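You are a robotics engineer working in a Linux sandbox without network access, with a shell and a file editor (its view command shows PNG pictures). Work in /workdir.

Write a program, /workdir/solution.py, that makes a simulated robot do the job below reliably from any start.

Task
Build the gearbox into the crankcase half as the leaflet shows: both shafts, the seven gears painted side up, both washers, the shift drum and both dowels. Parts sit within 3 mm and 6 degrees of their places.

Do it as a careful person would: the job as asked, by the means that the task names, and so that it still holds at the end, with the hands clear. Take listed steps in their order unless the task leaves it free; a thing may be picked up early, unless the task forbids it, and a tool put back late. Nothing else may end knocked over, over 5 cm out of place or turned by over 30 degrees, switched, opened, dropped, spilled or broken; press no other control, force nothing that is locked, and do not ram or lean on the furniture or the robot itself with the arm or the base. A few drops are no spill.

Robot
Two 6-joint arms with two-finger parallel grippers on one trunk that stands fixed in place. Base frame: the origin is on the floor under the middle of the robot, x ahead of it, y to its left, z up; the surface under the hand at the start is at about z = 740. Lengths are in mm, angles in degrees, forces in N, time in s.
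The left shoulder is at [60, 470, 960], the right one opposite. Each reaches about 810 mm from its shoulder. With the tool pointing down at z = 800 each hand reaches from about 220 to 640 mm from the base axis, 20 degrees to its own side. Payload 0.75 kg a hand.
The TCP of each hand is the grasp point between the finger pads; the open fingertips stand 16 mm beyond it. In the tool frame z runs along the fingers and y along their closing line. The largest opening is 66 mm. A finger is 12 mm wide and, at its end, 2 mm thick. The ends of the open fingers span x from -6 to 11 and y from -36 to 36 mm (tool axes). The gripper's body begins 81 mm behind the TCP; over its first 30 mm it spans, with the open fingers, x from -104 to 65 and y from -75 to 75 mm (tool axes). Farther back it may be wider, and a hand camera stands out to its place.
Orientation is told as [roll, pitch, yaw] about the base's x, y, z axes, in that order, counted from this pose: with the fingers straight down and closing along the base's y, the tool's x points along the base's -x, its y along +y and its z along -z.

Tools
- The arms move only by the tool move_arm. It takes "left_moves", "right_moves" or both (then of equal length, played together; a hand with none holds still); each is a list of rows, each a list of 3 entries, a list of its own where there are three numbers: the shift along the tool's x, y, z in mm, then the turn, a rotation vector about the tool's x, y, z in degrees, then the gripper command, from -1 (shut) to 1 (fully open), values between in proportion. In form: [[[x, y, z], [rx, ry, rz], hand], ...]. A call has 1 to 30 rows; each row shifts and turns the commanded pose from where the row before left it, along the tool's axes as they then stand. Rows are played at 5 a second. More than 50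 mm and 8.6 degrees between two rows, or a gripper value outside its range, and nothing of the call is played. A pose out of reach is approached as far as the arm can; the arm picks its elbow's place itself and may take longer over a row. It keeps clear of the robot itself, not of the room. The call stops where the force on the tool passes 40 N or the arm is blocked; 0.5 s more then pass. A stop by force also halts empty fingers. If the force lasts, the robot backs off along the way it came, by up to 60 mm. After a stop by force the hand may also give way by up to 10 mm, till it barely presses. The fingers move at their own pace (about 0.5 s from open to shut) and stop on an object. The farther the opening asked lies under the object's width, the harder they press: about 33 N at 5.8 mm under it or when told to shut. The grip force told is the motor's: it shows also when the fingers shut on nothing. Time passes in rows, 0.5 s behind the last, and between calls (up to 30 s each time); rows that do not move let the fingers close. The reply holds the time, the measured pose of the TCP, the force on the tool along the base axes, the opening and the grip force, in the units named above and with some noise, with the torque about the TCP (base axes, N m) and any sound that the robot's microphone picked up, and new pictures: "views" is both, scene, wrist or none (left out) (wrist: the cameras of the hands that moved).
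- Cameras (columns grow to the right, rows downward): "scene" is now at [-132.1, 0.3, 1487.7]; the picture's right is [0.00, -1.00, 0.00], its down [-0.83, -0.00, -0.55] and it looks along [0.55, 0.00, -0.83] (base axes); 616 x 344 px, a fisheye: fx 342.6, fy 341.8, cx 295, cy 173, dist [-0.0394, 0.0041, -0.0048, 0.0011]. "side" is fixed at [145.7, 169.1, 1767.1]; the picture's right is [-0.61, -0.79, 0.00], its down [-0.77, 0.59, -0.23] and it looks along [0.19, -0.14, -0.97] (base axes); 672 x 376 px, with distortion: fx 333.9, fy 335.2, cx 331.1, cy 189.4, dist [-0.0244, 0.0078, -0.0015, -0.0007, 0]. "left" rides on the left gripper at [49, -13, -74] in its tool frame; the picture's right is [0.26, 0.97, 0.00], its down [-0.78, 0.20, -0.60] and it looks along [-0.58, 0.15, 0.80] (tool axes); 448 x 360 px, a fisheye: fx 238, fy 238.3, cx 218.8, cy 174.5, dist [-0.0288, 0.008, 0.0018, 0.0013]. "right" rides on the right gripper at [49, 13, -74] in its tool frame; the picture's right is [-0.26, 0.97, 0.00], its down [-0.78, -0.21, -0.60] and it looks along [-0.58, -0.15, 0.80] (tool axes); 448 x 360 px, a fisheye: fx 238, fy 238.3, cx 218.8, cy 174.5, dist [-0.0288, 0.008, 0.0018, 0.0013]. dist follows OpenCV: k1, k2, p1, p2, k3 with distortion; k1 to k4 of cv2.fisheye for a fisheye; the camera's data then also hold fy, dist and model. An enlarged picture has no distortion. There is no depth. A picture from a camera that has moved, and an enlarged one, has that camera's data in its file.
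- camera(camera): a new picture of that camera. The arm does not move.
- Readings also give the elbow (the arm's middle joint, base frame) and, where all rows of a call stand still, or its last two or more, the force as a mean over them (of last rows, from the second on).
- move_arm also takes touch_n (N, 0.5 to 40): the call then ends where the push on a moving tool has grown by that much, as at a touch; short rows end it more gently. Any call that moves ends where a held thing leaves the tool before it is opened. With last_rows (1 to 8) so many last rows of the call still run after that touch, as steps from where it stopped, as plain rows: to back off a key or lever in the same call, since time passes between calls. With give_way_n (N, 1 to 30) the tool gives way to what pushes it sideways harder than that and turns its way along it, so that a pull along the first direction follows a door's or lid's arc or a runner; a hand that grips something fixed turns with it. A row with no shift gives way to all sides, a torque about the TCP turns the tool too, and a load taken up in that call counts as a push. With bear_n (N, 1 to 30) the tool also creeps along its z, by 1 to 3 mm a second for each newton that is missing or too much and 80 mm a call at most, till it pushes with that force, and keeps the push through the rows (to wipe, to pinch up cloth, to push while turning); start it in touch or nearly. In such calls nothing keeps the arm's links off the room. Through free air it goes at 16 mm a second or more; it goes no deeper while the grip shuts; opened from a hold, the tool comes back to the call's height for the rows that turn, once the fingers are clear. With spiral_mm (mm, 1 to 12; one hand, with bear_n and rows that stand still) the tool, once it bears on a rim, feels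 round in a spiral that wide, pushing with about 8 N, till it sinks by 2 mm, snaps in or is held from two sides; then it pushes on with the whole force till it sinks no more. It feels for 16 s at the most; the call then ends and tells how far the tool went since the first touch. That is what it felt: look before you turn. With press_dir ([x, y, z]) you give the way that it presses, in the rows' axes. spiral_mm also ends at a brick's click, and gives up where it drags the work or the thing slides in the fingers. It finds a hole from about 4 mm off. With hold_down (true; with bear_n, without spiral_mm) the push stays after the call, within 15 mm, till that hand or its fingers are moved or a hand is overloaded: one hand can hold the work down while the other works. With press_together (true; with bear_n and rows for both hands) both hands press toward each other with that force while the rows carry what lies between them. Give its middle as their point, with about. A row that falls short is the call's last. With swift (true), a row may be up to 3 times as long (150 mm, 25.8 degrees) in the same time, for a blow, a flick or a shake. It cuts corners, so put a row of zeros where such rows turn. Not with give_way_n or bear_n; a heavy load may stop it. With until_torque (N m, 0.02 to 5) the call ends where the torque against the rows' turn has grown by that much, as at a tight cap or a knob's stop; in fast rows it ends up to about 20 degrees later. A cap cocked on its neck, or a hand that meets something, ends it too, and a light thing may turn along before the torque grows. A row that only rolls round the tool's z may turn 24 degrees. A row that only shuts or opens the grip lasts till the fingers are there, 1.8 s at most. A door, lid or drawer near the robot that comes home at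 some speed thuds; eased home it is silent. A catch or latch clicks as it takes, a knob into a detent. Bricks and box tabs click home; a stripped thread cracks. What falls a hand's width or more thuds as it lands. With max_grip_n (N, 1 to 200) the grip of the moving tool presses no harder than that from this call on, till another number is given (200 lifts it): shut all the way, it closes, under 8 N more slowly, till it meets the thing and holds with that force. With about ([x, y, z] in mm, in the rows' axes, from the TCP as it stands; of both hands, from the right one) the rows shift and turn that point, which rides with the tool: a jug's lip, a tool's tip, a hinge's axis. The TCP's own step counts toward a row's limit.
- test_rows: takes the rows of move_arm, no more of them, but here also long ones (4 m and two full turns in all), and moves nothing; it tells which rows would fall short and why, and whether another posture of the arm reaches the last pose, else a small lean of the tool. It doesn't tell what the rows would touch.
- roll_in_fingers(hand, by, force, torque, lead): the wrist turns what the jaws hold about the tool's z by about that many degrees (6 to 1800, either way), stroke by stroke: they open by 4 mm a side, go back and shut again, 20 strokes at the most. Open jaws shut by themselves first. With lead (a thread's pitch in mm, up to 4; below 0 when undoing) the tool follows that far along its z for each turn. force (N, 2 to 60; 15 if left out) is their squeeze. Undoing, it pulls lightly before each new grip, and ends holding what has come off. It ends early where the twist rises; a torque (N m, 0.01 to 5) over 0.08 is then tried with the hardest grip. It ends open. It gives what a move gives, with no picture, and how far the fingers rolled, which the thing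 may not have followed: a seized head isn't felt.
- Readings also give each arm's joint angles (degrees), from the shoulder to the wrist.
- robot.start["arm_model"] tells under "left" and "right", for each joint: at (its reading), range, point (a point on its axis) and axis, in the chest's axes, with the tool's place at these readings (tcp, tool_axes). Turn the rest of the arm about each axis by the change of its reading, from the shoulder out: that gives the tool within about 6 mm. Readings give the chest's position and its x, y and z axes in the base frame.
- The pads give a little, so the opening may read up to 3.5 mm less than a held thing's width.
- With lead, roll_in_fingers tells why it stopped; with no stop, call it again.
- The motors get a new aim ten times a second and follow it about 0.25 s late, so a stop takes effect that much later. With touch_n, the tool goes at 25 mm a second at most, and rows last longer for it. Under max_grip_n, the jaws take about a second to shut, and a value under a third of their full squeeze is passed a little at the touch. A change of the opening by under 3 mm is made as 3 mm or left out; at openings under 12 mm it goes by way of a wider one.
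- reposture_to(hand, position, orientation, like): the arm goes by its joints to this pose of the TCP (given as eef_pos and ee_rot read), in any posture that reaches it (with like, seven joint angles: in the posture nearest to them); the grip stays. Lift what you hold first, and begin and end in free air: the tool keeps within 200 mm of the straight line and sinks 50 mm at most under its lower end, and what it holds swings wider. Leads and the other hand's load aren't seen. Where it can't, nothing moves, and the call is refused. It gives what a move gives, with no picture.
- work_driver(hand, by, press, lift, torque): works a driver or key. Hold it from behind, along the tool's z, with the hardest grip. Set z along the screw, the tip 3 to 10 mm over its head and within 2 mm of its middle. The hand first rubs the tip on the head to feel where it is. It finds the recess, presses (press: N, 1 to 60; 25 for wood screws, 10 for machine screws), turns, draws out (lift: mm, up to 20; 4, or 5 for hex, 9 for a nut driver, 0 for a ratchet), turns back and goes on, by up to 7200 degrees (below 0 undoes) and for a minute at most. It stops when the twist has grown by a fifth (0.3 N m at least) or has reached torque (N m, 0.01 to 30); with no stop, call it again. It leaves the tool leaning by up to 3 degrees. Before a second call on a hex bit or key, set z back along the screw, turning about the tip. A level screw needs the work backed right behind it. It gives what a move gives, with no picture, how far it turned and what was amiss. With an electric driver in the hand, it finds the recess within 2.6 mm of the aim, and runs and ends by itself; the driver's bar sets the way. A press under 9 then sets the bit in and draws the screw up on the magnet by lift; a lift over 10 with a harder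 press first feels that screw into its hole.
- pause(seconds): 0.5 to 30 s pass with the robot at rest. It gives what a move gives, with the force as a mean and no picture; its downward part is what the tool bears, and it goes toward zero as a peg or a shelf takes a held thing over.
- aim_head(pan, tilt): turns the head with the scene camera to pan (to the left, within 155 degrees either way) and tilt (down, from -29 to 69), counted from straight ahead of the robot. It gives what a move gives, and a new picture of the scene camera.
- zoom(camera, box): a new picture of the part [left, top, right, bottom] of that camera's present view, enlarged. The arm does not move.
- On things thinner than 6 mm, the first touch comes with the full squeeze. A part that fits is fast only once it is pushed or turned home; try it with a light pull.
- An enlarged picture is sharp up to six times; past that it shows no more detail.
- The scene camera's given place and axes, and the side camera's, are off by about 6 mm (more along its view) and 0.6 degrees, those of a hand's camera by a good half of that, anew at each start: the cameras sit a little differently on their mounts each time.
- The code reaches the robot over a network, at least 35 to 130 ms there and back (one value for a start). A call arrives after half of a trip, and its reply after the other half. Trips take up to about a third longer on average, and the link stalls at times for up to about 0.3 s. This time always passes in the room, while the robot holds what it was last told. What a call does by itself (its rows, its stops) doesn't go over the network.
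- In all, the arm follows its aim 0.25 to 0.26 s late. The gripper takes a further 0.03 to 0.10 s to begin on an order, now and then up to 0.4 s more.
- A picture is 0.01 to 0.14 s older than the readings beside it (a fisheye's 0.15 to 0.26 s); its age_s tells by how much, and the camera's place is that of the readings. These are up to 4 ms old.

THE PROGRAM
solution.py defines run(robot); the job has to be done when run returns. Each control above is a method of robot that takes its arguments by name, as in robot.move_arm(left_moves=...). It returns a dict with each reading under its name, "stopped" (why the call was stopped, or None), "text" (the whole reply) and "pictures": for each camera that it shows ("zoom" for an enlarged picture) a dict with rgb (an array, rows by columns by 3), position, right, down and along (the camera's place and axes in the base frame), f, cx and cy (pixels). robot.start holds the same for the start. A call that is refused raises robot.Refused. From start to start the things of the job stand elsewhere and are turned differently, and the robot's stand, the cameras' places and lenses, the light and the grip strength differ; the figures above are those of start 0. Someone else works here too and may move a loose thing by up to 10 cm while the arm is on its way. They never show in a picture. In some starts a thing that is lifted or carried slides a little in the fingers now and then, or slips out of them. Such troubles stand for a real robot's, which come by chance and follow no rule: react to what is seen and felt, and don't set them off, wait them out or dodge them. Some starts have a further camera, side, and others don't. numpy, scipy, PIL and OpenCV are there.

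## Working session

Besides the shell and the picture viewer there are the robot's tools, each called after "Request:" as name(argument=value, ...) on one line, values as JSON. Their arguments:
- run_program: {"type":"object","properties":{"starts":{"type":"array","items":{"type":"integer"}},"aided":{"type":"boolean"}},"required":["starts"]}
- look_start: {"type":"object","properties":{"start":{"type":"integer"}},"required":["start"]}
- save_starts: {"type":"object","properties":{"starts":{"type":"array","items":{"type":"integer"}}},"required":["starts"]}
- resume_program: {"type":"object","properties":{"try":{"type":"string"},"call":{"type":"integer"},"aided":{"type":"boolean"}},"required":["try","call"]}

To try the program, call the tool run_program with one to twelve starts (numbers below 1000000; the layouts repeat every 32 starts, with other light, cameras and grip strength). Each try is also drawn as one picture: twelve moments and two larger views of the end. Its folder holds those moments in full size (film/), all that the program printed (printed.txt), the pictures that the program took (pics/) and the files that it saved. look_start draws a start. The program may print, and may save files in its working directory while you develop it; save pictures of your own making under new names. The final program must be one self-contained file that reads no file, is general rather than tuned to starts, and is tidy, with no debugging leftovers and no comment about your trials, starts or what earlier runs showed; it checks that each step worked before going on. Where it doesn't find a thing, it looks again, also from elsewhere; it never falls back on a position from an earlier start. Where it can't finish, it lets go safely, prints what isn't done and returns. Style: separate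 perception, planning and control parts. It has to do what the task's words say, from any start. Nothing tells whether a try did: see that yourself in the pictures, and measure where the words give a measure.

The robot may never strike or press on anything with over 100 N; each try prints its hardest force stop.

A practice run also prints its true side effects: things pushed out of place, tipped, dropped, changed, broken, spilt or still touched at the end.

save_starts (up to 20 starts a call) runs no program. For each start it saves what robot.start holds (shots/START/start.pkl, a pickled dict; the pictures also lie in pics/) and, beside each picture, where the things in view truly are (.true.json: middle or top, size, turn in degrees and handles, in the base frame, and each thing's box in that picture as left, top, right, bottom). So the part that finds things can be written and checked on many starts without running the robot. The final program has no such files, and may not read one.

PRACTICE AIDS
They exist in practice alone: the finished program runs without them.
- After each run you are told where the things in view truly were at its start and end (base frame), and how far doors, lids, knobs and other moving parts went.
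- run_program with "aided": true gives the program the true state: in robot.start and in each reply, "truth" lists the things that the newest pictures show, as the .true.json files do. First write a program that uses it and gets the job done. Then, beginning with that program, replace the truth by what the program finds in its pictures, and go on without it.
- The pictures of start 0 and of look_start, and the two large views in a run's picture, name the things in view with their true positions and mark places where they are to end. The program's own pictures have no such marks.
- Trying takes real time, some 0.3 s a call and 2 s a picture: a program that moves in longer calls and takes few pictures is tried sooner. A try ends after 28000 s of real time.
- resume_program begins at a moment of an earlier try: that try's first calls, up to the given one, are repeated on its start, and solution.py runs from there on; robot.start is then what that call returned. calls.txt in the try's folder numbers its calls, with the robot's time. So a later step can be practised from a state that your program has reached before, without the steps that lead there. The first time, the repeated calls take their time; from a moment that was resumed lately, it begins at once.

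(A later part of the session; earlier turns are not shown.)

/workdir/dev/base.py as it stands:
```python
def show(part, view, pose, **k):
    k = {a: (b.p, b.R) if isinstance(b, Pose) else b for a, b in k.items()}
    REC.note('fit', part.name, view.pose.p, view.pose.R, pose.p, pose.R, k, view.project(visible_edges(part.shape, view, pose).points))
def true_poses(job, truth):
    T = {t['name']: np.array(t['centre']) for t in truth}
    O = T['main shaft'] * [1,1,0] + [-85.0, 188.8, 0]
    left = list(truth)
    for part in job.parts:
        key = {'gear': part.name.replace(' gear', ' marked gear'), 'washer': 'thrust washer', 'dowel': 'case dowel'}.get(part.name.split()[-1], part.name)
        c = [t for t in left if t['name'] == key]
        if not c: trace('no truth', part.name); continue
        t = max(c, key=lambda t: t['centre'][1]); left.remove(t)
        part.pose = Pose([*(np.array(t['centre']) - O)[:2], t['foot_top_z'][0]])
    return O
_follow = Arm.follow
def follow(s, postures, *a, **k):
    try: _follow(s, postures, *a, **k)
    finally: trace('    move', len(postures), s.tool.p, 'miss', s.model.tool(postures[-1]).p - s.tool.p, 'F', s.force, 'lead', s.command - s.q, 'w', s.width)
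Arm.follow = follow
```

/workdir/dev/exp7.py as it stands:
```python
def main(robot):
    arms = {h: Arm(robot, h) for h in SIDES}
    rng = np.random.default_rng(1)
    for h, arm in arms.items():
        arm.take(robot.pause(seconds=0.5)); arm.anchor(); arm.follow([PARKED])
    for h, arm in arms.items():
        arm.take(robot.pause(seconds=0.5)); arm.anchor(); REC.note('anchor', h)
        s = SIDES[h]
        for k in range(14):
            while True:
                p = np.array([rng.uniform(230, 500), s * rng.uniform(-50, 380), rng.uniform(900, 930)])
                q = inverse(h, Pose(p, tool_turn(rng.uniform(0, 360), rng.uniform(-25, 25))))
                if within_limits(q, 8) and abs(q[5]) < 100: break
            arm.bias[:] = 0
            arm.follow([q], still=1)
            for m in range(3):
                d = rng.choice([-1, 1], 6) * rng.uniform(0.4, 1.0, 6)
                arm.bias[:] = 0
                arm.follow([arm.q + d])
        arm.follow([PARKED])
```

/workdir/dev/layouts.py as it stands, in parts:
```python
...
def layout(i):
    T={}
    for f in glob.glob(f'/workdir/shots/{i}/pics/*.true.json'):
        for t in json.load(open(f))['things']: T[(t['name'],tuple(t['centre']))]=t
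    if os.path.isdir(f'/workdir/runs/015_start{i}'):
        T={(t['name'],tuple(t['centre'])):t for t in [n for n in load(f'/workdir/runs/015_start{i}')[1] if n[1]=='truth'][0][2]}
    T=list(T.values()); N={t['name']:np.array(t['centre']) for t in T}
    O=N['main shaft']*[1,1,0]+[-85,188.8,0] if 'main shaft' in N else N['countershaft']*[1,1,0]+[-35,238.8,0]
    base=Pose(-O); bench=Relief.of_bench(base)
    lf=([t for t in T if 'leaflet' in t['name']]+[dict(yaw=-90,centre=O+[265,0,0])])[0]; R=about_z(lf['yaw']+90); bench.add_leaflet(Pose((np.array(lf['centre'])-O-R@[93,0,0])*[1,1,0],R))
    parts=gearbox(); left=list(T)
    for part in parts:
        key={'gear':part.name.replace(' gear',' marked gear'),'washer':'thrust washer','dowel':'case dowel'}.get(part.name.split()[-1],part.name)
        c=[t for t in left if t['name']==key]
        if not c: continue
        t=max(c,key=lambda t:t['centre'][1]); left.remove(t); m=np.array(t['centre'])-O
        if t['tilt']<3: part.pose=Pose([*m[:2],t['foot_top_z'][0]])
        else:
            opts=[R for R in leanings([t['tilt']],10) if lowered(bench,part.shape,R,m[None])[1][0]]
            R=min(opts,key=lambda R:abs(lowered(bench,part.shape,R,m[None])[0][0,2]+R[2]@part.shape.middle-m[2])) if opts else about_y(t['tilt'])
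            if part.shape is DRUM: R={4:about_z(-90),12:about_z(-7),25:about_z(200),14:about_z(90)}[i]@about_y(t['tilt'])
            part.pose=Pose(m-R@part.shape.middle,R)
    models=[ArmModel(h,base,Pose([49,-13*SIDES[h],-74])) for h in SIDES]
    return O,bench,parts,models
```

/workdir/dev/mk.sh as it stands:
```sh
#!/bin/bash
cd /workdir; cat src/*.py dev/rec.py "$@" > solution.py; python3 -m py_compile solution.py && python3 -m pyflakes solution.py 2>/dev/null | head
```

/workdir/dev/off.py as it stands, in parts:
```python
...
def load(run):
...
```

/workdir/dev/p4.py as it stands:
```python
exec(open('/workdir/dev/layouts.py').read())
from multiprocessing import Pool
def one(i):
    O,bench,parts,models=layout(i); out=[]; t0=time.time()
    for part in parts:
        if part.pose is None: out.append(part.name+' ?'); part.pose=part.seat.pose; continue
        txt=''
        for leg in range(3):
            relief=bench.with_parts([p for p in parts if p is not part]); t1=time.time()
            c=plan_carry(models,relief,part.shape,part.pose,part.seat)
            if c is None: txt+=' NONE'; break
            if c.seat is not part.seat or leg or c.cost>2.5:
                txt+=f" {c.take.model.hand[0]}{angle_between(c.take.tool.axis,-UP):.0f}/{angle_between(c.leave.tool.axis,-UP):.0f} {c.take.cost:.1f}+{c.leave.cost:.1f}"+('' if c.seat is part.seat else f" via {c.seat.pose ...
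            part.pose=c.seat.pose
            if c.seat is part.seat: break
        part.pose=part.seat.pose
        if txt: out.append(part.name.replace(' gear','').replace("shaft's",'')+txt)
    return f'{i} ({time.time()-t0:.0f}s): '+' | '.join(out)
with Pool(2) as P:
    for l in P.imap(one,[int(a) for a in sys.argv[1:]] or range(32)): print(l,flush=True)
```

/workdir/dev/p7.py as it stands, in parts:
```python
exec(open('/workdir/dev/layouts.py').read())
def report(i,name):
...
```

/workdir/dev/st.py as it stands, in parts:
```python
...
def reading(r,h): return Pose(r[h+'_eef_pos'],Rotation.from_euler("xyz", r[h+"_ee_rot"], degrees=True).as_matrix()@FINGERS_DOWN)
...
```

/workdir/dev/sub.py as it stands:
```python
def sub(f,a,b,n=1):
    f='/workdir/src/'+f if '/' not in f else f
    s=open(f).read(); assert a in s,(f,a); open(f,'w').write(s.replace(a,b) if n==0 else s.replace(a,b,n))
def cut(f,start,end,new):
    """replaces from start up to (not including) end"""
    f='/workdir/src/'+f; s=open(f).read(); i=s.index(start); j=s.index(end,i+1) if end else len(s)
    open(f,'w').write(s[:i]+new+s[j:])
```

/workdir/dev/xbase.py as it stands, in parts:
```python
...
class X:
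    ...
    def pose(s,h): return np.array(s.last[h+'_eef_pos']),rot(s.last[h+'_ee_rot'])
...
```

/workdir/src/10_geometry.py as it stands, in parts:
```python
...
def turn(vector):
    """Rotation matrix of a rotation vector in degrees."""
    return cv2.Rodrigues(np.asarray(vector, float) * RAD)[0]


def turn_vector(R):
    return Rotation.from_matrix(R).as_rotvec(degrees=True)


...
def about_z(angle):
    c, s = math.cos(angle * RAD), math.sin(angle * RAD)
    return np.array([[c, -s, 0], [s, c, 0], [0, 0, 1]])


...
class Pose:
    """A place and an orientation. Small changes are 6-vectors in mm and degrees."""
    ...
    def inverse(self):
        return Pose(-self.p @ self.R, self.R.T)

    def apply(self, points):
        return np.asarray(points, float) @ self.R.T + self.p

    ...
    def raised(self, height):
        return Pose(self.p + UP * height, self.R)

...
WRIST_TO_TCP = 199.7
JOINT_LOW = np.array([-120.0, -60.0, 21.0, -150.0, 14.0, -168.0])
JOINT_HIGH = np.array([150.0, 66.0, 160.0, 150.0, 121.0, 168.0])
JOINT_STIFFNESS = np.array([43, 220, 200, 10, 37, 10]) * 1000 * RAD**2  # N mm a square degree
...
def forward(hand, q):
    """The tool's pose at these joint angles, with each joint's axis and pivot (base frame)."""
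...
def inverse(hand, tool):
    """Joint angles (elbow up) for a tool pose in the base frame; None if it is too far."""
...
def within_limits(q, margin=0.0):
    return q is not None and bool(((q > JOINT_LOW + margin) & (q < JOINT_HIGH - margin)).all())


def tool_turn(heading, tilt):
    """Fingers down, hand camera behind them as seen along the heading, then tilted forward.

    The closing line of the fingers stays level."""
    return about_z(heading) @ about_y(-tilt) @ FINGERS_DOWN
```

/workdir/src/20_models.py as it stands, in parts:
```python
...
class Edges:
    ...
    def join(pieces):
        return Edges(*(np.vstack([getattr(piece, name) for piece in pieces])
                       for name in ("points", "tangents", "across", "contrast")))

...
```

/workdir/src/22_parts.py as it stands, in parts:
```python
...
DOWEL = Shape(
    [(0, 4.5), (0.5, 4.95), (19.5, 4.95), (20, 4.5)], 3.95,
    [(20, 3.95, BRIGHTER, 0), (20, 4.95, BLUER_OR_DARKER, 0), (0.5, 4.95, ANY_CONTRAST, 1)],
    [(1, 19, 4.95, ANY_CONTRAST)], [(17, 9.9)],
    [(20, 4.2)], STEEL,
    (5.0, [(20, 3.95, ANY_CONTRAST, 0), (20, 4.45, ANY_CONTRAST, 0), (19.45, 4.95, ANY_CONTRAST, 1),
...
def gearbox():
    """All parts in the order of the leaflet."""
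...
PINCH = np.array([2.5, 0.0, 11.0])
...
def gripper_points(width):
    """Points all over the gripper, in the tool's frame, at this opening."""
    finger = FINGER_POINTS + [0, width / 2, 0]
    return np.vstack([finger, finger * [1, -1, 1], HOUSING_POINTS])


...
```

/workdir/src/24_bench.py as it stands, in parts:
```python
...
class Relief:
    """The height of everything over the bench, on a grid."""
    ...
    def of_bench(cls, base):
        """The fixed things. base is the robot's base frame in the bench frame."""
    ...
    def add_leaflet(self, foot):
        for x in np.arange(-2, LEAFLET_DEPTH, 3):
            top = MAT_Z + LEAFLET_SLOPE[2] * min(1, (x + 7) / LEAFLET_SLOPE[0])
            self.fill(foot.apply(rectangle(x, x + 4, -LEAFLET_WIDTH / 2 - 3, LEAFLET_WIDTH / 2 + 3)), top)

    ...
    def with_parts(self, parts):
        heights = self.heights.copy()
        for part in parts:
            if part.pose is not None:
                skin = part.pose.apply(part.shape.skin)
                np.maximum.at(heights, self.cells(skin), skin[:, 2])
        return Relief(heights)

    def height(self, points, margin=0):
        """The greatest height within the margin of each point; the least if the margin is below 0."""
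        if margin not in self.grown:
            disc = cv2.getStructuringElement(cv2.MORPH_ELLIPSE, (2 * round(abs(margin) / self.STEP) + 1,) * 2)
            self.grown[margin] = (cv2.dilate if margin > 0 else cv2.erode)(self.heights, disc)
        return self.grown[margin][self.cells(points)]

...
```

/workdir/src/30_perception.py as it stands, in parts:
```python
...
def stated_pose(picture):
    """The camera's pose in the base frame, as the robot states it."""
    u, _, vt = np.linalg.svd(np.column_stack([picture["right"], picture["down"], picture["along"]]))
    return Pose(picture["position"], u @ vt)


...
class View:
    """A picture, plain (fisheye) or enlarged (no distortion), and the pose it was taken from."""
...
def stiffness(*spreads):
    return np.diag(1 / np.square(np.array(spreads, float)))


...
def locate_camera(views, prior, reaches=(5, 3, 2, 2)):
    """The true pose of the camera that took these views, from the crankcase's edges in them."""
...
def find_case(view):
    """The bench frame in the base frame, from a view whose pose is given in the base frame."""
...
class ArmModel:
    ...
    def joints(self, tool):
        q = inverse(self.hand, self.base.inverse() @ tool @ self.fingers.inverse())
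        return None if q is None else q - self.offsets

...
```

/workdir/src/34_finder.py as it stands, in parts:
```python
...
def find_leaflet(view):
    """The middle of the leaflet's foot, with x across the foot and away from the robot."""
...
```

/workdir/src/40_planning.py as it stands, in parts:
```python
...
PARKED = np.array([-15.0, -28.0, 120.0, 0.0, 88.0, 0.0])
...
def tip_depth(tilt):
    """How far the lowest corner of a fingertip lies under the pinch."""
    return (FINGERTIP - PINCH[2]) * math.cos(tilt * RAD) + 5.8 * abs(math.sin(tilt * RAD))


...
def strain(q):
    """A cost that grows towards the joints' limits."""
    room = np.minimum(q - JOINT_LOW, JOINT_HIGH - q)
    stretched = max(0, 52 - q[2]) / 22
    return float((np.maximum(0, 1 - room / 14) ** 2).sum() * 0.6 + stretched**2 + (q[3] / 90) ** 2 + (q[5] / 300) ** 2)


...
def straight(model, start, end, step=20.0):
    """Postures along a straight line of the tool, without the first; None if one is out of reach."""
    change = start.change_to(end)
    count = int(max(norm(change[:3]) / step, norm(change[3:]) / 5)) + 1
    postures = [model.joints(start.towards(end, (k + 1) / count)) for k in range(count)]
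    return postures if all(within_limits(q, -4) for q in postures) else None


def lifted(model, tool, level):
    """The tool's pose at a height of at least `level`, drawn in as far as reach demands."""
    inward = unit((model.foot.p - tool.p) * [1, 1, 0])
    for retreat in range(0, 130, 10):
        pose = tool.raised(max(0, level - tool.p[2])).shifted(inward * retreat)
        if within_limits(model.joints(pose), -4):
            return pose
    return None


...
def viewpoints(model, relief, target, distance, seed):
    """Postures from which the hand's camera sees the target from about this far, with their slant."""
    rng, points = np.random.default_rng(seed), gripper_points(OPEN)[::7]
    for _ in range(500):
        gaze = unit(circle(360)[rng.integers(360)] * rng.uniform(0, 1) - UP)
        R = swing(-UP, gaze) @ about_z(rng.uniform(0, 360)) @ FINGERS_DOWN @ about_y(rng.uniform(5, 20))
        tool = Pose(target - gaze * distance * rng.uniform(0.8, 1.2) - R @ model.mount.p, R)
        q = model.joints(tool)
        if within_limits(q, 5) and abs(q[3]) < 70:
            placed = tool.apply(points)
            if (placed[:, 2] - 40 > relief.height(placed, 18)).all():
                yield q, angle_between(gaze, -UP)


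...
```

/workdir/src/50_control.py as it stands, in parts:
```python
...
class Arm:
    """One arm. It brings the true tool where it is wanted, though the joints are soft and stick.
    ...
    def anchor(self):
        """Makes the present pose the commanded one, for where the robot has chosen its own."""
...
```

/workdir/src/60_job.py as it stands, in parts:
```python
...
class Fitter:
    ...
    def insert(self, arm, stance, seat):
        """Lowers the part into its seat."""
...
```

View /workdir/view/map.png

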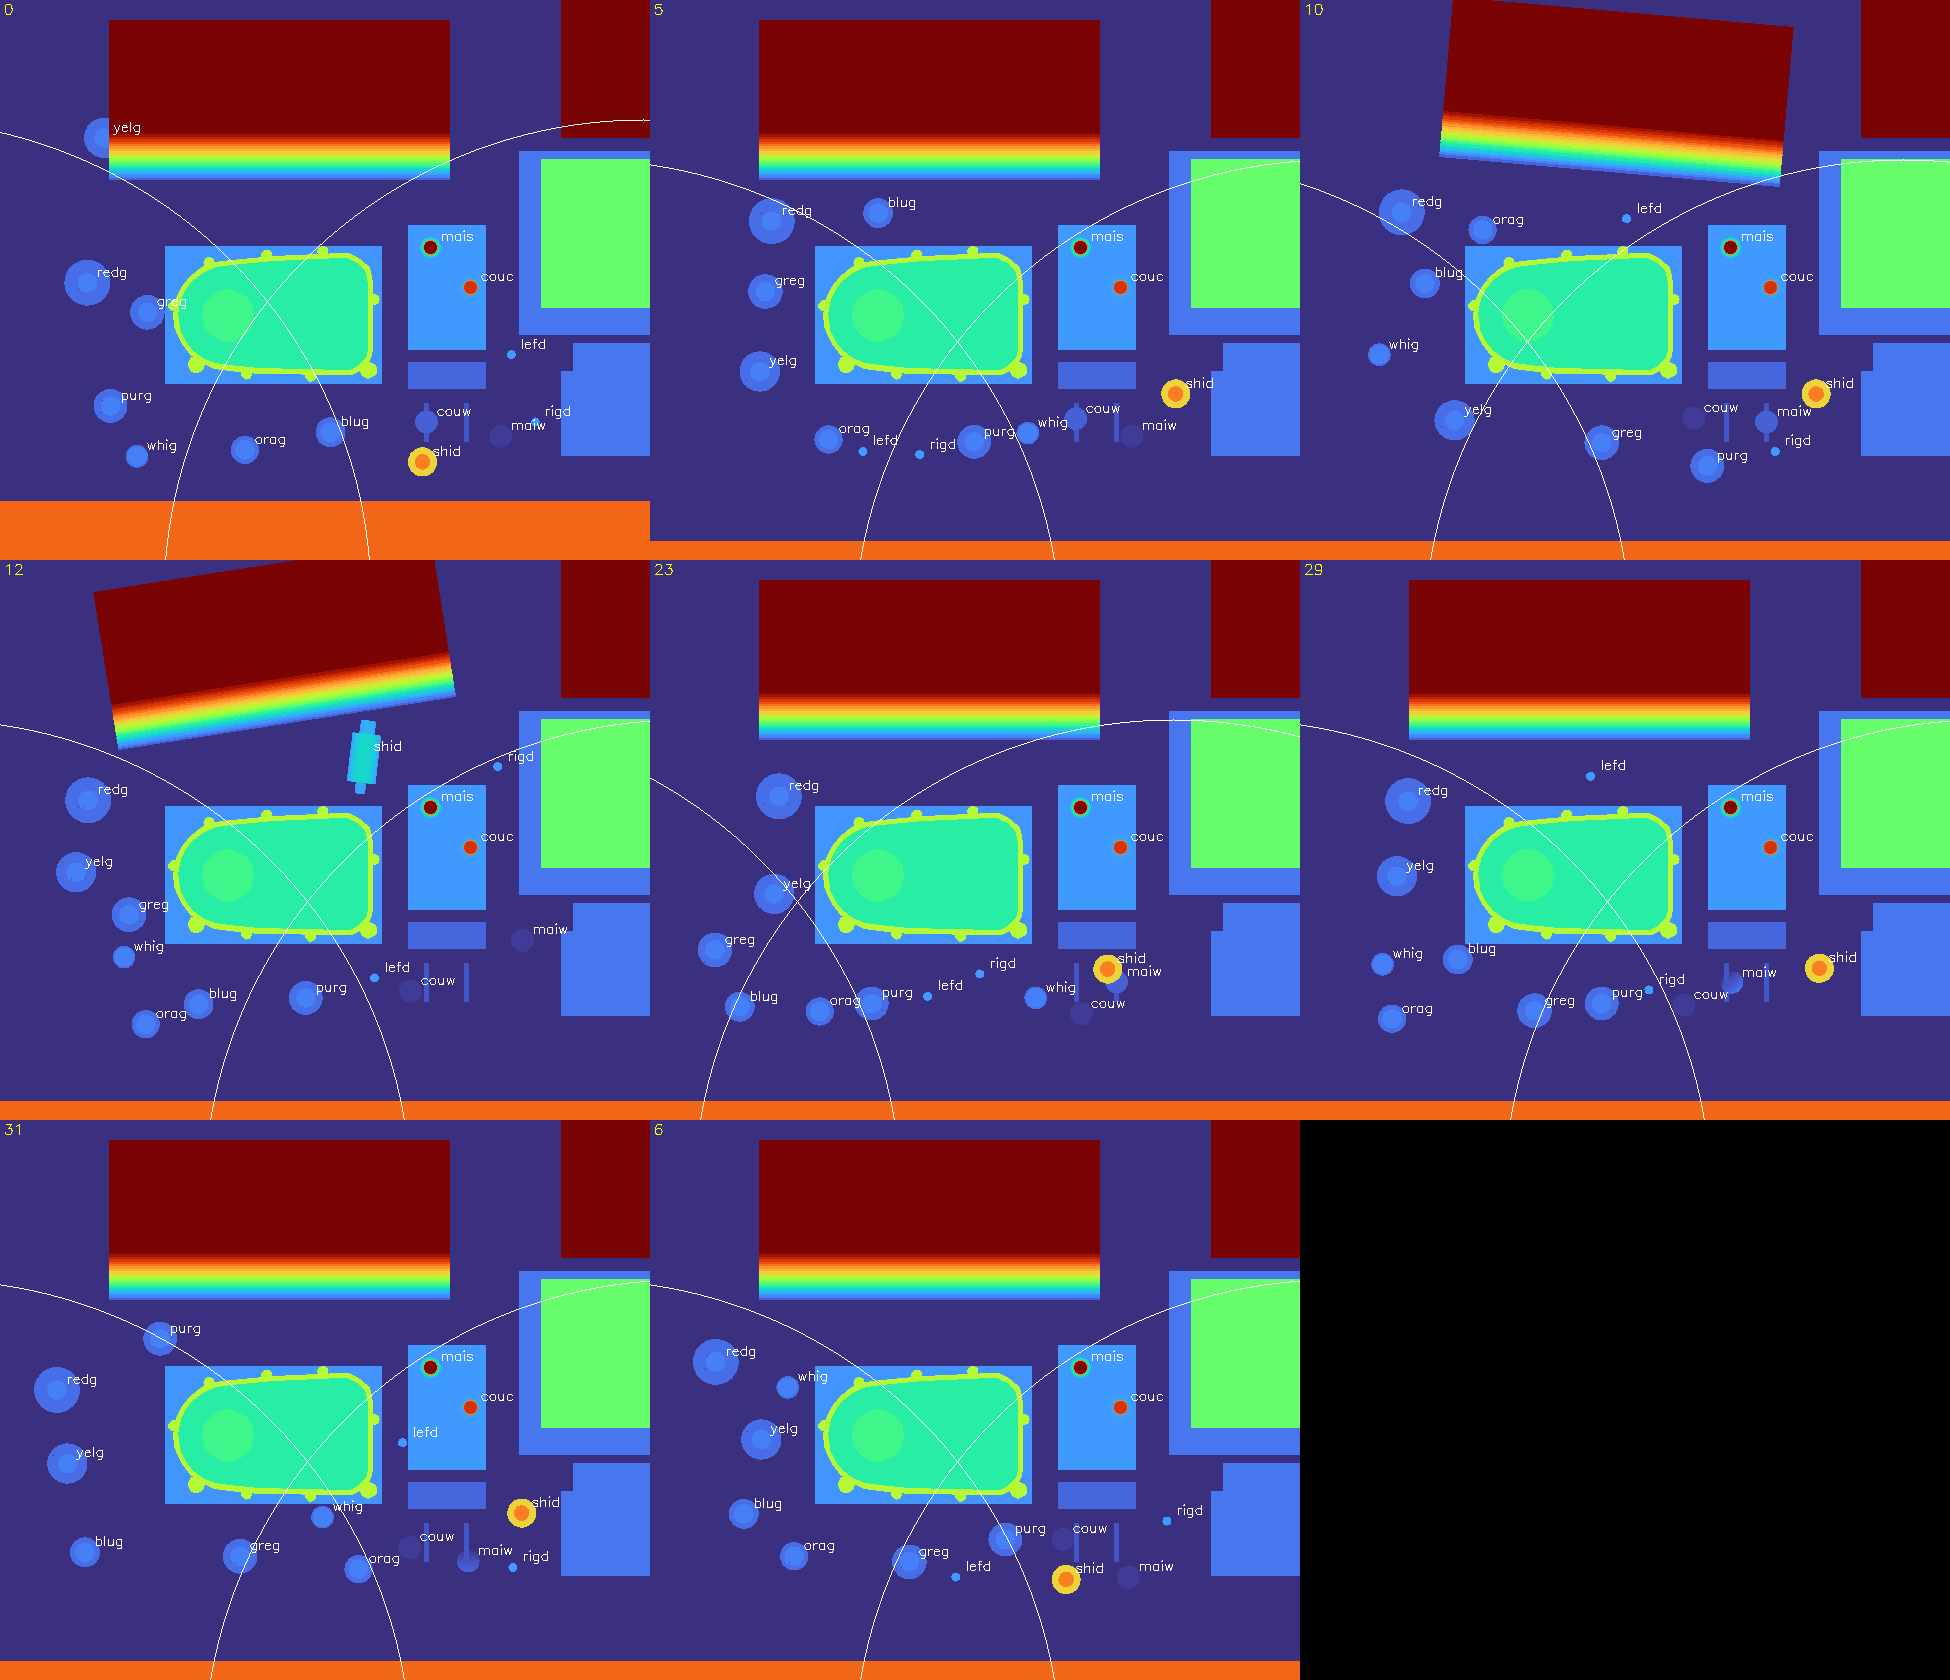

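```bash
cd /workdir; cat > dev/leaf.py <<'E'
exec(open('/workdir/dev/fd.py').read())
from multiprocessing import Pool
def one(i):
    s=pickle.load(open(f'/workdir/shots/{i}/start.pkl','rb')); pic=s['pictures']['scene']
    base=find_case(View(pic,stated_pose(pic))).pose.inverse(); v=View(pic,base@stated_pose(pic))
    f=locate_camera([v],stiffness(10,10,15,.7,.7,.7)); v.pose=f.pose; v.blockers=[Relief.of_bench(base)]
    l=find_leaflet(v); return i,(l.pose.p,l.pose.R),l.share,f.share
with Pool(2) as P: R=P.map(one,range(32))
for i,(p,M),s,c in R: print(i,p.round(),round(math.degrees(math.atan2(M[1,0],M[0,0]))),round(s,2),round(c,2),end=' | ')
pickle.dump({i:x for i,x,_,_ in R},open('/workdir/dev/leaf.pkl','wb'))
E
export OMP_NUM_THREADS=1; time python3 dev/leaf.py; python3 - <<'E'
import pickle
s=pickle.load(open('/workdir/shots/0/start.pkl','rb'))
print([(j['at'],j['range']) for j in s['arm_model']['left']['joints']] if 'joints' in s['arm_model']['left'] else s['arm_model']['left'])
E
```

```text
0 [178. -59. 740.] -7 0.76 0.78 | 1 [181.   9. 740.] 1 0.74 0.8 | 2 [169.  -6. 740.] 5 0.56 0.79 | 3 [191.  47. 740.] -3 0.86 0.77 | 4 [185.  39. 740.] 4 0.45 0.77 | 5 [183.  35. 740.] -1 0.68 0.8 | 6 [139.  13. 740.] 0 0.73 0.75 | 7 [185.  26. 740.] -4 0.62 0.78 | 8 [201. -52. 740.] 4 0.45 0.75 | 9 [174.  -9. 740.] 7 0.77 0.79 | 10 [177. -62. 740.] -5 0.42 0.73 | 11 [183.  42. 740.] 8 0.61 0.82 | 12 [190. -11. 740.] 9 0.78 0.79 | 13 [171.   8. 740.] 9 0.58 0.77 | 14 [148. -69. 740.] 7 0.75 0.77 | 15 [155.  34. 740.] 5 0.67 0.75 | 16 [140. -14. 740.] -1 0.72 0.72 | 17 [159.  17. 740.] -4 0.77 0.78 | 18 [185.  35. 740.] -6 0.72 0.79 | 19 [195.  55. 740.] -1 0.6 0.78 | 20 [165.  -1. 740.] 8 0.45 0.77 | 21 [140. -51. 740.] -1 0.67 0.69 | 22 [182. -13. 740.] 4 0.65 0.74 | 23 [174.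  49. 740.] -6 0.87 0.8 | 24 [161.  16. 740.] -5 0.65 0.76 | 25 [142. -51. 740.] -2 0.52 0.73 | 26 [180. -26. 740.] -7 0.56 0.67 | 27 [169. -53. 740.] -2 0.66 0.83 | 28 [178. -18. 740.] 4 0.55 0.81 | 29 [185. -24. 740.] -8 0.68 0.75 | 30 [171. -10. 740.] -1 0.68 0.79 | 31 [174.  -6. 740.] -3 0.66 0.78 | {'at': [52.19, 18.43, 0.0, 75.85, 0.0, 86.51, 52.12], 'range': [[-175.0, 175.0], [-104.0, 70.0], [0.0, 0.0], [2.0, 178.0], [-175.0, 175.0], [-105.0, 126.0], [-175.0, 175.0]], 'point': [[60.0, 470.0, -48.0], [60.0, 470.0, 0.0], [60.0, 470.0, 0.0], [152.8, 350.4, 265.8], [275.0, 192.9, 250.9], [336.2, 114.1, 243.4], [335.3, 115.2, 138.7]], 'axis': [[0.0, 0.0, -1.0], [0.79, 0.6131, 0.0], [0.0, 0.0, 0.0], [0.79, 0.6131, 0.0], [-0.6114, 0.7878, 0.0745], [0.79, 0.6131, -0.0001], [0.0084, -0.0107, 0.9999]], 'slides': [False, False, False, False, False, False, False], 'tcp': [334.6, 116.2, 43.7], 'tool_axes': [[-1.0, 0.0004, 0.0076], [0.0005, 0.9999, 0.0107], [-0.0076, 0.0107, -0.9999]]}
real	0m49.911s
user	1m30.305s
sys	0m4.922s
```

```bash
cd /workdir; python3 - <<'E'
import sys; sys.path.insert(0,'dev')
from sub import *
s=open('dev/layouts.py').read()
a=s.index("    lf=([t for t"); b=s.index("    parts=gearbox()")
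s=s[:a]+"    bench.add_leaflet(Pose(*pickle.load(open('/workdir/dev/leaf.pkl','rb'))[i]))\n"+s[b:]
open('dev/layouts.py','w').write(s)
E
cat > dev/exp10.py <<'E'
def main(robot):
    arm=Arm(robot,'left'); arm.anchor(); arm.follow([PARKED])
    for q in ([-15,40,60,0,40,0],[-15,62,42,0,38,0],[-15,66,40,0,36,0],[-15,68,38,0,36,0],[-15,69.5,36,0,36,0],[-15,71,33,0,36,0],[-15,66,25,0,46,0],[-15,66,18,0,46,0],[-15,66,14,0,46,0],[-15,60,40,0,10,0],[-15,60,40,0,4,0]):
        try: arm.follow([np.array(q,float)],still=2)
        except Trouble as t: print('trouble',t)
        print(q,'cmd',arm.command,'got',arm.angles,arm.reading.p)
E
dev/mk.sh dev/base.py dev/exp10.py
```

```text
(no output)
```

Request:
run_program(starts=[0])

```text
start 0: the program ran to its end; ended at 43 s after 34 calls; force stops 10, the hardest at 67 N; side effects: room door leaf is still touched; picture: runs/018_start0/film.png
truly, at the start (base frame, mm): main shaft middle [500.0, -205.0, 803.0], turned 90.0 degrees; countershaft middle [450.0, -255.0, 795.0], turned 90.0 degrees; red marked gear middle [456.0, 224.0, 748.0], turned 156.0 degrees; yellow marked gear middle [637.0, 203.0, 748.0], turned -73.0 degrees; green marked gear middle [419.0, 149.0, 748.0], turned -180.0 degrees; blue marked gear middle [269.0, -80.0, 748.0], turned -63.0 degrees; white marked gear middle [239.0, 162.0, 748.0], turned 0.0 degrees; orange marked gear middle [247.0, 27.0, 748.0], turned -61.0 degrees; purple marked gear middle [302.0, 195.0, 748.0], turned 158.0 degrees; thrust washer middle [282.0, -200.0, 748.0], turned 90.0 degrees; case dowel middle [282.0, -336.0, 750.0], turned 117.0 degrees; thrust washer middle [264.0, -293.0, 741.0], turned 56.0 degrees; case dowel middle [366.0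, -306.0, 750.0], turned 103.0 degrees; shift drum middle [232.0, -195.0, 785.0], turned 158.0 degrees; yellow bullet plug middle [324.0, -386.0, 746.0], turned 0.0 degrees; red bullet plug middle [252.0, -386.0, 746.0], turned 0.0 degrees
truly, at the end (base frame, mm): main shaft middle [500.0, -205.0, 803.0], turned 90.0 degrees; countershaft middle [450.0, -255.0, 795.0], turned 90.0 degrees; red marked gear middle [456.0, 224.0, 748.0], turned 156.0 degrees; yellow marked gear middle [637.0, 203.0, 748.0], turned -73.0 degrees; green marked gear middle [419.0, 149.0, 748.0], turned -180.0 degrees; blue marked gear middle [269.0, -80.0, 748.0], turned -63.0 degrees; white marked gear middle [239.0, 162.0, 748.0], turned 0.0 degrees; orange marked gear middle [247.0, 27.0, 748.0], turned -61.0 degrees; purple marked gear middle [302.0, 195.0, 748.0], turned 158.0 degrees; thrust washer middle [282.0, -200.0, 748.0], turned 90.0 degrees; case dowel middle [282.0, -336.0, 750.0], turned 117.0 degrees; thrust washer middle [264.0, -293.0, 741.0], turned 56.0 degrees; case dowel middle [366.0, -306.0, 750.0], turned 103.0 degrees; shift drum middle [232.0, -195.0, 785.0], turned 158.0 degrees; door middle [766.0, 749.0, 999.0], turned to -0.0 degrees (shut 0.0, open 100.0); yellow bullet plug middle [324.0, -386.0, 746.0], turned 0.0 degrees
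truly, parts that move: door turns from 0 (shut) to 100 (open) degrees: 0 at the start, 0 to 0 on the way, -0 at the end
, -1.7] [722.4 650.4 871.9]
trouble stopped in row 4 (left hand): the force on the tool passed its limit at 61 N (the readings are from after the stop); the commanded pose is now the measured one
[-15, 68, 38, 0, 36, 0] cmd [-15.46  51.91  53.55   0.43  36.23  -1.81] got [-15.5, 52.2, 0.0, 53.7, 0.4, 36.4, -1.8] [719.9 651.9 856.3]
trouble stopped in row 3 (left hand): the force on the tool passed its limit at 41 N (the readings are from after the stop); the commanded pose is now the measured one
[-15, 69.5, 36, 0, 36, 0] cmd [-15.59  53.04  53.85   0.51  35.91  -2.  ] got [-15.6, 53.4, 0.0, 53.9, 0.5, 36.2, -2.0] [717.2 651.9 842. ]
trouble stopped in row 3 (left hand): the force on the tool passed its limit at 51 N (the readings are from after the stop); the commanded pose is now the measured one
[-15, 71, 33, 0, 36, 0] cmd [-15.67  54.09  54.33   0.63  34.88  -2.33] got [-15.7, 54.5, 0.0, 54.3, 0.6, 35.1, -2.3] [715.9 652.6 828.1]
trouble stopped in row 3 (left hand): the force on the tool passed its limit at 48 N (the readings are from after the stop); the commanded pose is now the measured one
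[-15, 66, 25, 0, 46, 0] cmd [-15.78  55.    53.74   0.41  35.44  -2.18] got [-15.8, 55.5, 0.0, 53.9, 0.3, 35.6, -2.2] [713.  653.9 817.4]
trouble stopped in row 3 (left hand): the force on the tool passed its limit at 52 N (the readings are from after the stop); the commanded pose is now the measured one
[-15, 66, 18, 0, 46, 0] cmd [-16.    55.93  53.49   0.72  35.66  -3.04] got [-16.0, 56.4, 0.0, 53.7, 0.6, 35.8, -3.0] [710.6 655.2 807.6]
trouble stopped in row 4 (left hand): the force on the tool passed its limit at 59 N (the readings are from after the stop); the commanded pose is now the measured one
[-15, 66, 14, 0, 46, 0] cmd [-16.15  56.75  52.97   0.59  36.15  -3.49] got [-16.2, 57.2, 0.0, 53.3, 0.5, 36.2, -3.4] [708.8 656.8 800.5]
trouble stopped in row 4 (left hand): the force on the tool passed its limit at 53 N (the readings are from after the stop); the commanded pose is now the measured one
[-15, 60, 40, 0, 10, 0] cmd [-16.22  57.71  53.58   0.52  32.45  -3.68] got [-16.2, 58.1, 0.0, 53.7, 0.6, 32.6, -3.7] [714.3 659.2 794.6]
trouble stopped in row 4 (left hand): the force on the tool passed its limit at 45 N (the readings are from after the stop); the commanded pose is now the measured one
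[-15, 60, 40, 0, 4, 0] cmd [-16.25  59.01  52.71   0.94  28.3   -4.7 ] got [-16.3, 58.9, 0.0, 52.9, 1.1, 28.2, -5.0] [727.3 663.1 799.7]
calls 35 real 20 cpu 1
```

```bash
cd /workdir; cat > dev/exp10.py <<'E'
def main(robot):
    arm=Arm(robot,'left'); a=arm.reading
    for q in ([45,62,42,0,38,0],[45,66,40,0,36,0],[45,68,38,0,36,0],[45,69.5,36,0,36,0],[45,71,33,0,36,0],[45,73,33,0,36,0],[45,66,25,0,46,0],[45,66,18,0,46,0],[45,66,14,0,46,0],[45,60,40,0,10,0],[45,60,40,0,4,0]):
        s=a.inverse()@forward('left',np.array(q,float))[0]
        r=robot.test_rows(left_moves=[[s.p.tolist(),turn_vector(s.R).tolist(),1]]); print(q,r['text'][:170])
E
dev/mk.sh dev/base.py dev/exp10.py
```

```text
(no output)
```

Request:
run_program(starts=[0])

```text
start 0: the program ran to its end; ended at 1 s after 11 calls; force stops 0; side effects: none; picture: runs/019_start0/film.png
truly, at the start (base frame, mm): main shaft middle [500.0, -205.0, 803.0], turned 90.0 degrees; countershaft middle [450.0, -255.0, 795.0], turned 90.0 degrees; red marked gear middle [456.0, 224.0, 748.0], turned 156.0 degrees; yellow marked gear middle [637.0, 203.0, 748.0], turned -73.0 degrees; green marked gear middle [419.0, 149.0, 748.0], turned -180.0 degrees; blue marked gear middle [269.0, -80.0, 748.0], turned -63.0 degrees; white marked gear middle [239.0, 162.0, 748.0], turned 0.0 degrees; orange marked gear middle [247.0, 27.0, 748.0], turned -61.0 degrees; purple marked gear middle [302.0, 195.0, 748.0], turned 158.0 degrees; thrust washer middle [282.0, -200.0, 748.0], turned 90.0 degrees; case dowel middle [282.0, -336.0, 750.0], turned 117.0 degrees; thrust washer middle [264.0, -293.0, 741.0], turned 56.0 degrees; case dowel middle [366.0, -306.0, 750.0], turned 103.0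 degrees; shift drum middle [232.0, -195.0, 785.0], turned 158.0 degrees; yellow bullet plug middle [324.0, -386.0, 746.0], turned 0.0 degrees; red bullet plug middle [252.0, -386.0, 746.0], turned 0.0 degrees
truly, at the end (base frame, mm): main shaft middle [500.0, -205.0, 803.0], turned 90.0 degrees; countershaft middle [450.0, -255.0, 795.0], turned 90.0 degrees; red marked gear middle [456.0, 224.0, 748.0], turned 156.0 degrees; yellow marked gear middle [637.0, 203.0, 748.0], turned -73.0 degrees; green marked gear middle [419.0, 149.0, 748.0], turned -180.0 degrees; blue marked gear middle [269.0, -80.0, 748.0], turned -63.0 degrees; white marked gear middle [239.0, 162.0, 748.0], turned 0.0 degrees; orange marked gear middle [247.0, 27.0, 748.0], turned -61.0 degrees; purple marked gear middle [302.0, 195.0, 748.0], turned 158.0 degrees; thrust washer middle [282.0, -200.0, 748.0], turned 90.0 degrees; case dowel middle [282.0, -336.0, 750.0], turned 117.0 degrees; thrust washer middle [264.0, -293.0, 741.0], turned 56.0 degrees; case dowel middle [366.0, -306.0, 750.0], turned 103.0 degrees; shift drum middle [232.0, -195.0, 785.0], turned 158.0 degrees; yellow bullet plug middle [324.0, -386.0, 746.0], turned 0.0 degrees; red bullet plug middle [252.0, -386.0, 746.0], turned 0.0 degrees
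[45, 62, 42, 0, 38, 0] every row is in reach
[45, 66, 40, 0, 36, 0] every row is in reach
[45, 68, 38, 0, 36, 0] every row is in reach
[45, 69.5, 36, 0, 36, 0] every row is in reach
[45, 71, 33, 0, 36, 0] every row is in reach
[45, 73, 33, 0, 36, 0] left hand would fall short: row 1 (row 1: joint 2 at its end (1 is at the shoulder); short by 8.0 mm and 1.0 degrees; no clear posture reaches the last pose from here; it
[45, 66, 25, 0, 46, 0] every row is in reach
[45, 66, 18, 0, 46, 0] every row is in reach
[45, 66, 14, 0, 46, 0] every row is in reach
[45, 60, 40, 0, 10, 0] every row is in reach
[45, 60, 40, 0, 4, 0] every row is in reach
calls 12 real 1 cpu 1
```

```bash
cd /workdir; cp -r src src_old3; python3 - <<'E'
import sys; sys.path.insert(0,'dev')
from sub import *
sub('10_geometry.py','''JOINT_LOW = np.array([-120.0, -60.0, 21.0, -150.0, 14.0, -168.0])
JOINT_HIGH = np.array([150.0, 66.0, 160.0, 150.0, 121.0, 168.0])''','''JOINT_LOW = np.array([-124.0, -64.0, 18.0, -154.0, 10.0, -172.0])
JOINT_HIGH = np.array([154.0, 70.0, 164.0, 154.0, 124.0, 172.0])''')
sub('40_planning.py','np.maximum(0, 1 - room / 14) ** 2).sum() * 0.6','np.maximum(0, 1 - room / 16) ** 2).sum() * 1.2')
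sub('40_planning.py','within_limits(q, -4) for q in postures','within_limits(q) for q in postures')
sub('40_planning.py','within_limits(model.joints(pose), -4)','within_limits(model.joints(pose))')
sub('40_planning.py','within_limits(q, 5) and','within_limits(q, 8) and')
E
export OMP_NUM_THREADS=1; time python3 dev/p4.py 0 5 10 12 23 29 31 21 11 14 26 4 25 6 18 1
```

```text
0 (18s): 
5 (24s): blue NONE | main  washer r0/0 0.3+0.1 via [-137.  -20.] (5s) l0/7 0.1+1.1
10 (19s): red l14/14 0.3+0.2 via [-153.   50.] (1s) r7/7 0.1+0.3 | blue l7/7 0.1+0.3 via [-133.   15.] (1s) r0/0 0.1+0.1 | white l32/32 1.0+1.6 | orange NONE | left dowel r38/38 3.8+1.4
12 (21s): main  washer r0/0 0.0+0.1 via [-137.  -20.] (4s) l0/7 0.1+1.1 | shift drum NONE
23 (14s): red l26/26 1.3+0.7 via [ 57. 190.] (1s) r26/26 2.5+0.8
29 (14s): main  washer r9/21 0.9+1.5 | left dowel NONE
31 (14s): left dowel NONE
21 (20s): red l44/44 2.2+4.0 | yellow l50/50 2.8+3.2 | green l50/50 2.8+3.6 | blue l0/0 0.0+0.0 via [-163.  190.] (2s) r26/26 0.8+0.7 | counter washer r25/7 2.2+0.6
11 (20s): red l44/44 2.4+2.9 | yellow l0/0 0.0+0.0 via [ -6. 190.] (3s) r20/20 1.5+0.5 | main  washer r2/20 0.9+0.6
14 (24s): red l44/44 2.2+2.9 | yellow l0/0 0.0+0.0 via [ 24. 190.] (2s) r26/26 2.0+0.7
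26 (23s): red l26/26 1.2+0.6 via [-153.   50.] (2s) r20/20 0.4+0.4 | yellow l14/14 0.2+0.2 via [-156.   50.] (1s) r20/20 0.4+0.4 | green l7/7 0.0+0.2 via [-160.   50.] (1s) r20/20 0.4+0.4 | blue l14/14 0.2+0.2 via [-133.   50.] (1s) r20/20 0.4+0.4 | white l7/7 0.0+0.1 via [-168.   50.] (3s) r26/26 0.6+3.4 | orange r26/26 0.6+2.4 | counter washer r0/14 0.3+2.3 | main  washer r7/21 2.3+3.0
4 (23s): red l0/0 0.0+0.0 via [-153.  155.] (2s) r14/14 0.2+0.3 | yellow l0/0 0.0+0.0 via [-156.  155.] (2s) r14/14 0.2+0.2 | green l0/0 0.1+0.0 via [-130.  155.] (2s) r14/14 0.5+0.3 | blue l14/14 0.2+0.5 via [-133.  -20.] (1s) r0/0 0.1+0.1 | shift drum r46/44 3.7+2.0
25 (21s): red l20/20 0.4+0.5 via [-153.  225.] (2s) r38/38 1.8+1.6 | yellow l0/0 0.0+0.0 via [-156.  190.] (1s) r26/26 0.8+0.6 | white l0/0 0.0+0.0 via [-138.   85.] (1s) r14/14 0.2+1.4 | orange l7/7 0.2+0.1 via [-134.   85.] (1s) r14/14 0.2+0.8 | shift drum r34/56 1.5+3.3
6 (19s): counter washer r0/14 6.2+2.1 | main  washer r0/0 0.1+0.1 via [-137.  -20.] (3s) l0/7 0.1+1.1
18 (17s): red l7/7 0.2+0.0 via [-153.   85.] (1s) r14/14 0.2+0.3
1 (21s): red l38/38 1.6+2.8 | green l0/0 0.0+0.0 via [-130.  155.] (1s) r14/14 0.5+0.3 | blue l0/0 0.0+0.0 via [-133.   85.] (2s) r0/0 0.1+0.1
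real	2m45.697s
user	5m8.078s
sys	0m0.411s
```

```bash
cd /workdir; cat > dev/p8.py <<'E'
exec(open('/workdir/dev/layouts.py').read())
from multiprocessing import Pool
def report(a):
    i,name=a.split(':'); i=int(i); out=[a]
    O,bench,parts,models=layout(i); part=[p for p in parts if p.name==name][0]; k=parts.index(part); sh=part.shape
    for stage in ('start','turn'):
        if stage=='turn':
            for p in parts[:k]: p.pose=p.seat.pose
        relief=bench.with_parts([p for p in parts if p is not part])
        H={DOWEL:[(17,9.9),(21,9.9)]}.get(sh) or [(8,2*sh.radius),(12,2*sh.radius)]
        for h,w in H:
          for roll in (0,10,20):
            res=[]
            for m in models:
                for tilt in range(-56,57,4):
                  for sr in {roll,-roll}:
                    R=(tool_turn(0,tilt)@turn([sr,0,0])).T; held=Pose(PINCH-R[:,2]*max(h,tip_depth(tilt)+1.2),R)
                    for spin in range(0,360,5):
                        tool=part.pose@Pose(R=about_z(spin))@held.inverse(); q=m.joints(tool)
                        if not within_limits(q,1.5): continue
                        P=gripper_points(min(66,w+7)); P=P[::2]; W=tool.apply(P); d=relief.height(W,1.5)-W[:,2]; d[(P[:,2]>5)&(W[:,2]<748)&(d<8)&(relief.height(W,1.5)<741)]=-99; j=d.argmax()
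                        res.append((round(d[j],1),m.hand[0],tilt,sr,spin,within_limits(m.joints(tool.raised(45)),1.5),P[j].round(),W[j].round()))
            res.sort(key=lambda r:r[0])
            out.append(f'  {stage} h{h} roll{roll} n{len(res)} '+(' '.join(map(str,res[0])) if res else ''))
    return '\n'.join(out)
with Pool(2) as P:
    for l in P.imap(report,sys.argv[1:]): print(l)
E
export OMP_NUM_THREADS=1; time python3 dev/p8.py "5:blue gear" "10:orange gear" "29:left dowel" "31:left dowel" "10:left dowel"
```

```text
5:blue gear
  start h8 roll0 n362 -3.1 l -32 0 95 True [-16.  38. -16.] [ 88.  91. 762.]
  start h8 roll10 n804 -7.3 l 16 10 5 True [11. 27.  5.] [117.  91. 747.]
  start h8 roll20 n1040 -4.8 l 0 20 25 True [-8. 27.  5.] [126.  93. 745.]
  start h12 roll0 n377 -8.9 l 40 0 270 True [ 3. 25. 14.] [153.  63. 749.]
  start h12 roll10 n817 -8.2 l -12 -10 170 True [  0. -22.  10.] [130.  86. 748.]
  start h12 roll20 n1057 -8.4 l 0 20 25 True [-7. 23.  7.] [127.  89. 748.]
  turn h8 roll0 n362 -3.1 l -32 0 95 True [-16.  38. -16.] [ 88.  91. 762.]
  turn h8 roll10 n804 -7.3 l 16 10 5 True [11. 27.  5.] [117.  91. 747.]
  turn h8 roll20 n1040 -4.8 l 0 20 25 True [-8. 27.  5.] [126.  93. 745.]
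  turn h12 roll0 n377 -8.9 l 40 0 270 True [ 3. 25. 14.] [153.  63. 749.]
  turn h12 roll10 n817 -8.2 l -12 -10 170 True [  0. -22.  10.] [130.  86. 748.]
  turn h12 roll20 n1057 -8.4 l 0 20 25 True [-7. 23.  7.] [127.  89. 748.]
10:orange gear
  start h8 roll0 n322 14.4 l 20 0 320 True [  9. -24.  12.] [ 87. 106. 745.]
  start h8 roll10 n685 2.5 l 16 10 0 True [ 21. -40. -42.] [ 73.  91. 800.]
  start h8 roll20 n913 -4.1 l 8 20 5 True [11. 26.  5.] [ 97. 147. 744.]
  start h12 roll0 n336 10.6 l 20 0 320 True [  9. -24.  12.] [ 87. 106. 748.]
  start h12 roll10 n705 -2.2 l 16 10 5 True [ 28. -44. -44.] [ 69.  84. 804.]
  start h12 roll20 n946 -8.1 l 8 20 5 True [11. 26.  5.] [ 97. 147. 748.]
  turn h8 roll0 n322 14.4 l 20 0 320 True [  9. -24.  12.] [ 87. 106. 745.]
  turn h8 roll10 n685 2.5 l 16 10 0 True [ 21. -40. -42.] [ 73.  91. 800.]
  turn h8 roll20 n913 -4.1 l 8 20 5 True [11. 26.  5.] [ 97. 147. 744.]
  turn h12 roll0 n336 10.6 l 20 0 320 True [  9. -24.  12.] [ 87. 106. 748.]
  turn h12 roll10 n705 -2.2 l 16 10 5 True [ 28. -44. -44.] [ 69.  84. 804.]
  turn h12 roll20 n946 -8.1 l 8 20 5 True [11. 26.  5.] [ 97. 147. 748.]
29:left dowel
  start h17 roll0 n206 15.4 l 32 0 305 True [ 19. -32. -35.] [ 76.  -1. 787.]
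  start h17 roll10 n436 10.0 l 32 10 320 True [ 28. -19. -44.] [ 78.  13. 792.]
  start h17 roll20 n524 -1.6 l 24 20 350 True [ 28. -32. -44.] [ 74. -16. 804.]
  start h21 roll0 n214 11.4 l 32 0 305 True [ 19. -32. -35.] [ 76.  -1. 791.]
  start h21 roll10 n471 2.4 l 28 10 340 True [ 28. -19. -44.] [ 74.  -5. 800.]
  start h21 roll20 n552 -5.6 l 24 20 350 True [ 28. -32. -44.] [ 74. -16. 808.]
  turn h17 roll0 n206 15.4 l 32 0 325 True [ 19. -32. -35.] [ 74. -18. 787.]
  turn h17 roll10 n436 10.0 l 32 10 320 True [ 28. -19. -44.] [ 78.  13. 792.]
  turn h17 roll20 n524 -1.6 l 24 20 350 True [ 28. -32. -44.] [ 74. -16. 804.]
  turn h21 roll0 n214 11.4 l 32 0 325 True [ 19. -32. -35.] [ 74. -18. 791.]
  turn h21 roll10 n471 2.4 l 28 10 340 True [ 28. -19. -44.] [ 74.  -5. 800.]
  turn h21 roll20 n552 -5.6 l 24 20 350 True [ 28. -32. -44.] [ 74. -16. 808.]
31:left dowel
  start h17 roll0 n1563 5.6 r 24 0 90 True [ 9. 11. 10.] [ -20. -160.  755.]
  start h17 roll10 n3065 6.0 r 8 10 280 True [ -1. -11.  16.] [ -19. -160.  754.]
  start h17 roll20 n2723 4.9 r 4 20 80 True [  8. -11.  16.] [   2. -161.  755.]
  start h21 roll0 n1580 1.6 r 24 0 90 True [ 9. 11. 10.] [ -20. -160.  759.]
  start h21 roll10 n3094 2.0 r 8 10 280 True [ -1. -11.  16.] [ -19. -160.  758.]
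  start h21 roll20 n2759 0.9 r 4 20 80 True [  8. -11.  16.] [   2. -161.  759.]
  turn h17 roll0 n1563 5.6 r 24 0 90 True [ 9. 11. 10.] [ -20. -160.  755.]
  turn h17 roll10 n3065 6.0 r 8 10 280 True [ -1. -11.  16.] [ -19. -160.  754.]
  turn h17 roll20 n2723 4.9 r 4 20 80 True [  8. -11.  16.] [   2. -161.  755.]
  turn h21 roll0 n1580 1.6 r 24 0 90 True [ 9. 11. 10.] [ -20. -160.  759.]
  turn h21 roll10 n3094 2.0 r 8 10 280 True [ -1. -11.  16.] [ -19. -160.  758.]
  turn h21 roll20 n2759 0.9 r 4 20 80 True [  8. -11.  16.] [   2. -161.  759.]
10:left dowel
  start h17 roll0 n534 -10.6 r 12 0 0 True [ 8.  9. 16.] [116. -50. 751.]
  start h17 roll10 n1235 -9.8 r -4 10 170 True [-3.  9. 16.] [114. -66. 750.]
  start h17 roll20 n1331 -8.9 r 0 20 165 True [-3.  9. 16.] [114. -64. 749.]
  start h21 roll0 n541 -14.6 r 12 0 0 True [ 8.  9. 16.] [116. -50. 755.]
  start h21 roll10 n1253 -13.8 r -4 10 170 True [-3.  9. 16.] [114. -66. 754.]
  start h21 roll20 n1347 -12.9 r 0 20 165 True [-3.  9. 16.] [114. -64. 753.]
  turn h17 roll0 n534 -9.6 r 28 0 95 True [ 8.  9. 16.] [112. -62. 750.]
  turn h17 roll10 n1235 -9.0 r -32 -10 290 True [ -1. -11.  16.] [112. -62. 749.]
  turn h17 roll20 n1331 -8.3 r -12 20 215 True [-1.  9. 16.] [123. -65. 748.]
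  turn h21 roll0 n541 -13.8 r 24 0 95 True [ 8.  9. 16.] [112. -63. 754.]
  turn h21 roll10 n1253 -12.4 r 24 10 120 True [ 8.  9. 16.] [115. -65. 752.]
  turn h21 roll20 n1347 -11.9 r -12 20 210 True [-3.  9. 16.] [121. -67. 752.]
real	0m11.807s
user	0m22.191s
sys	0m0.104s
```

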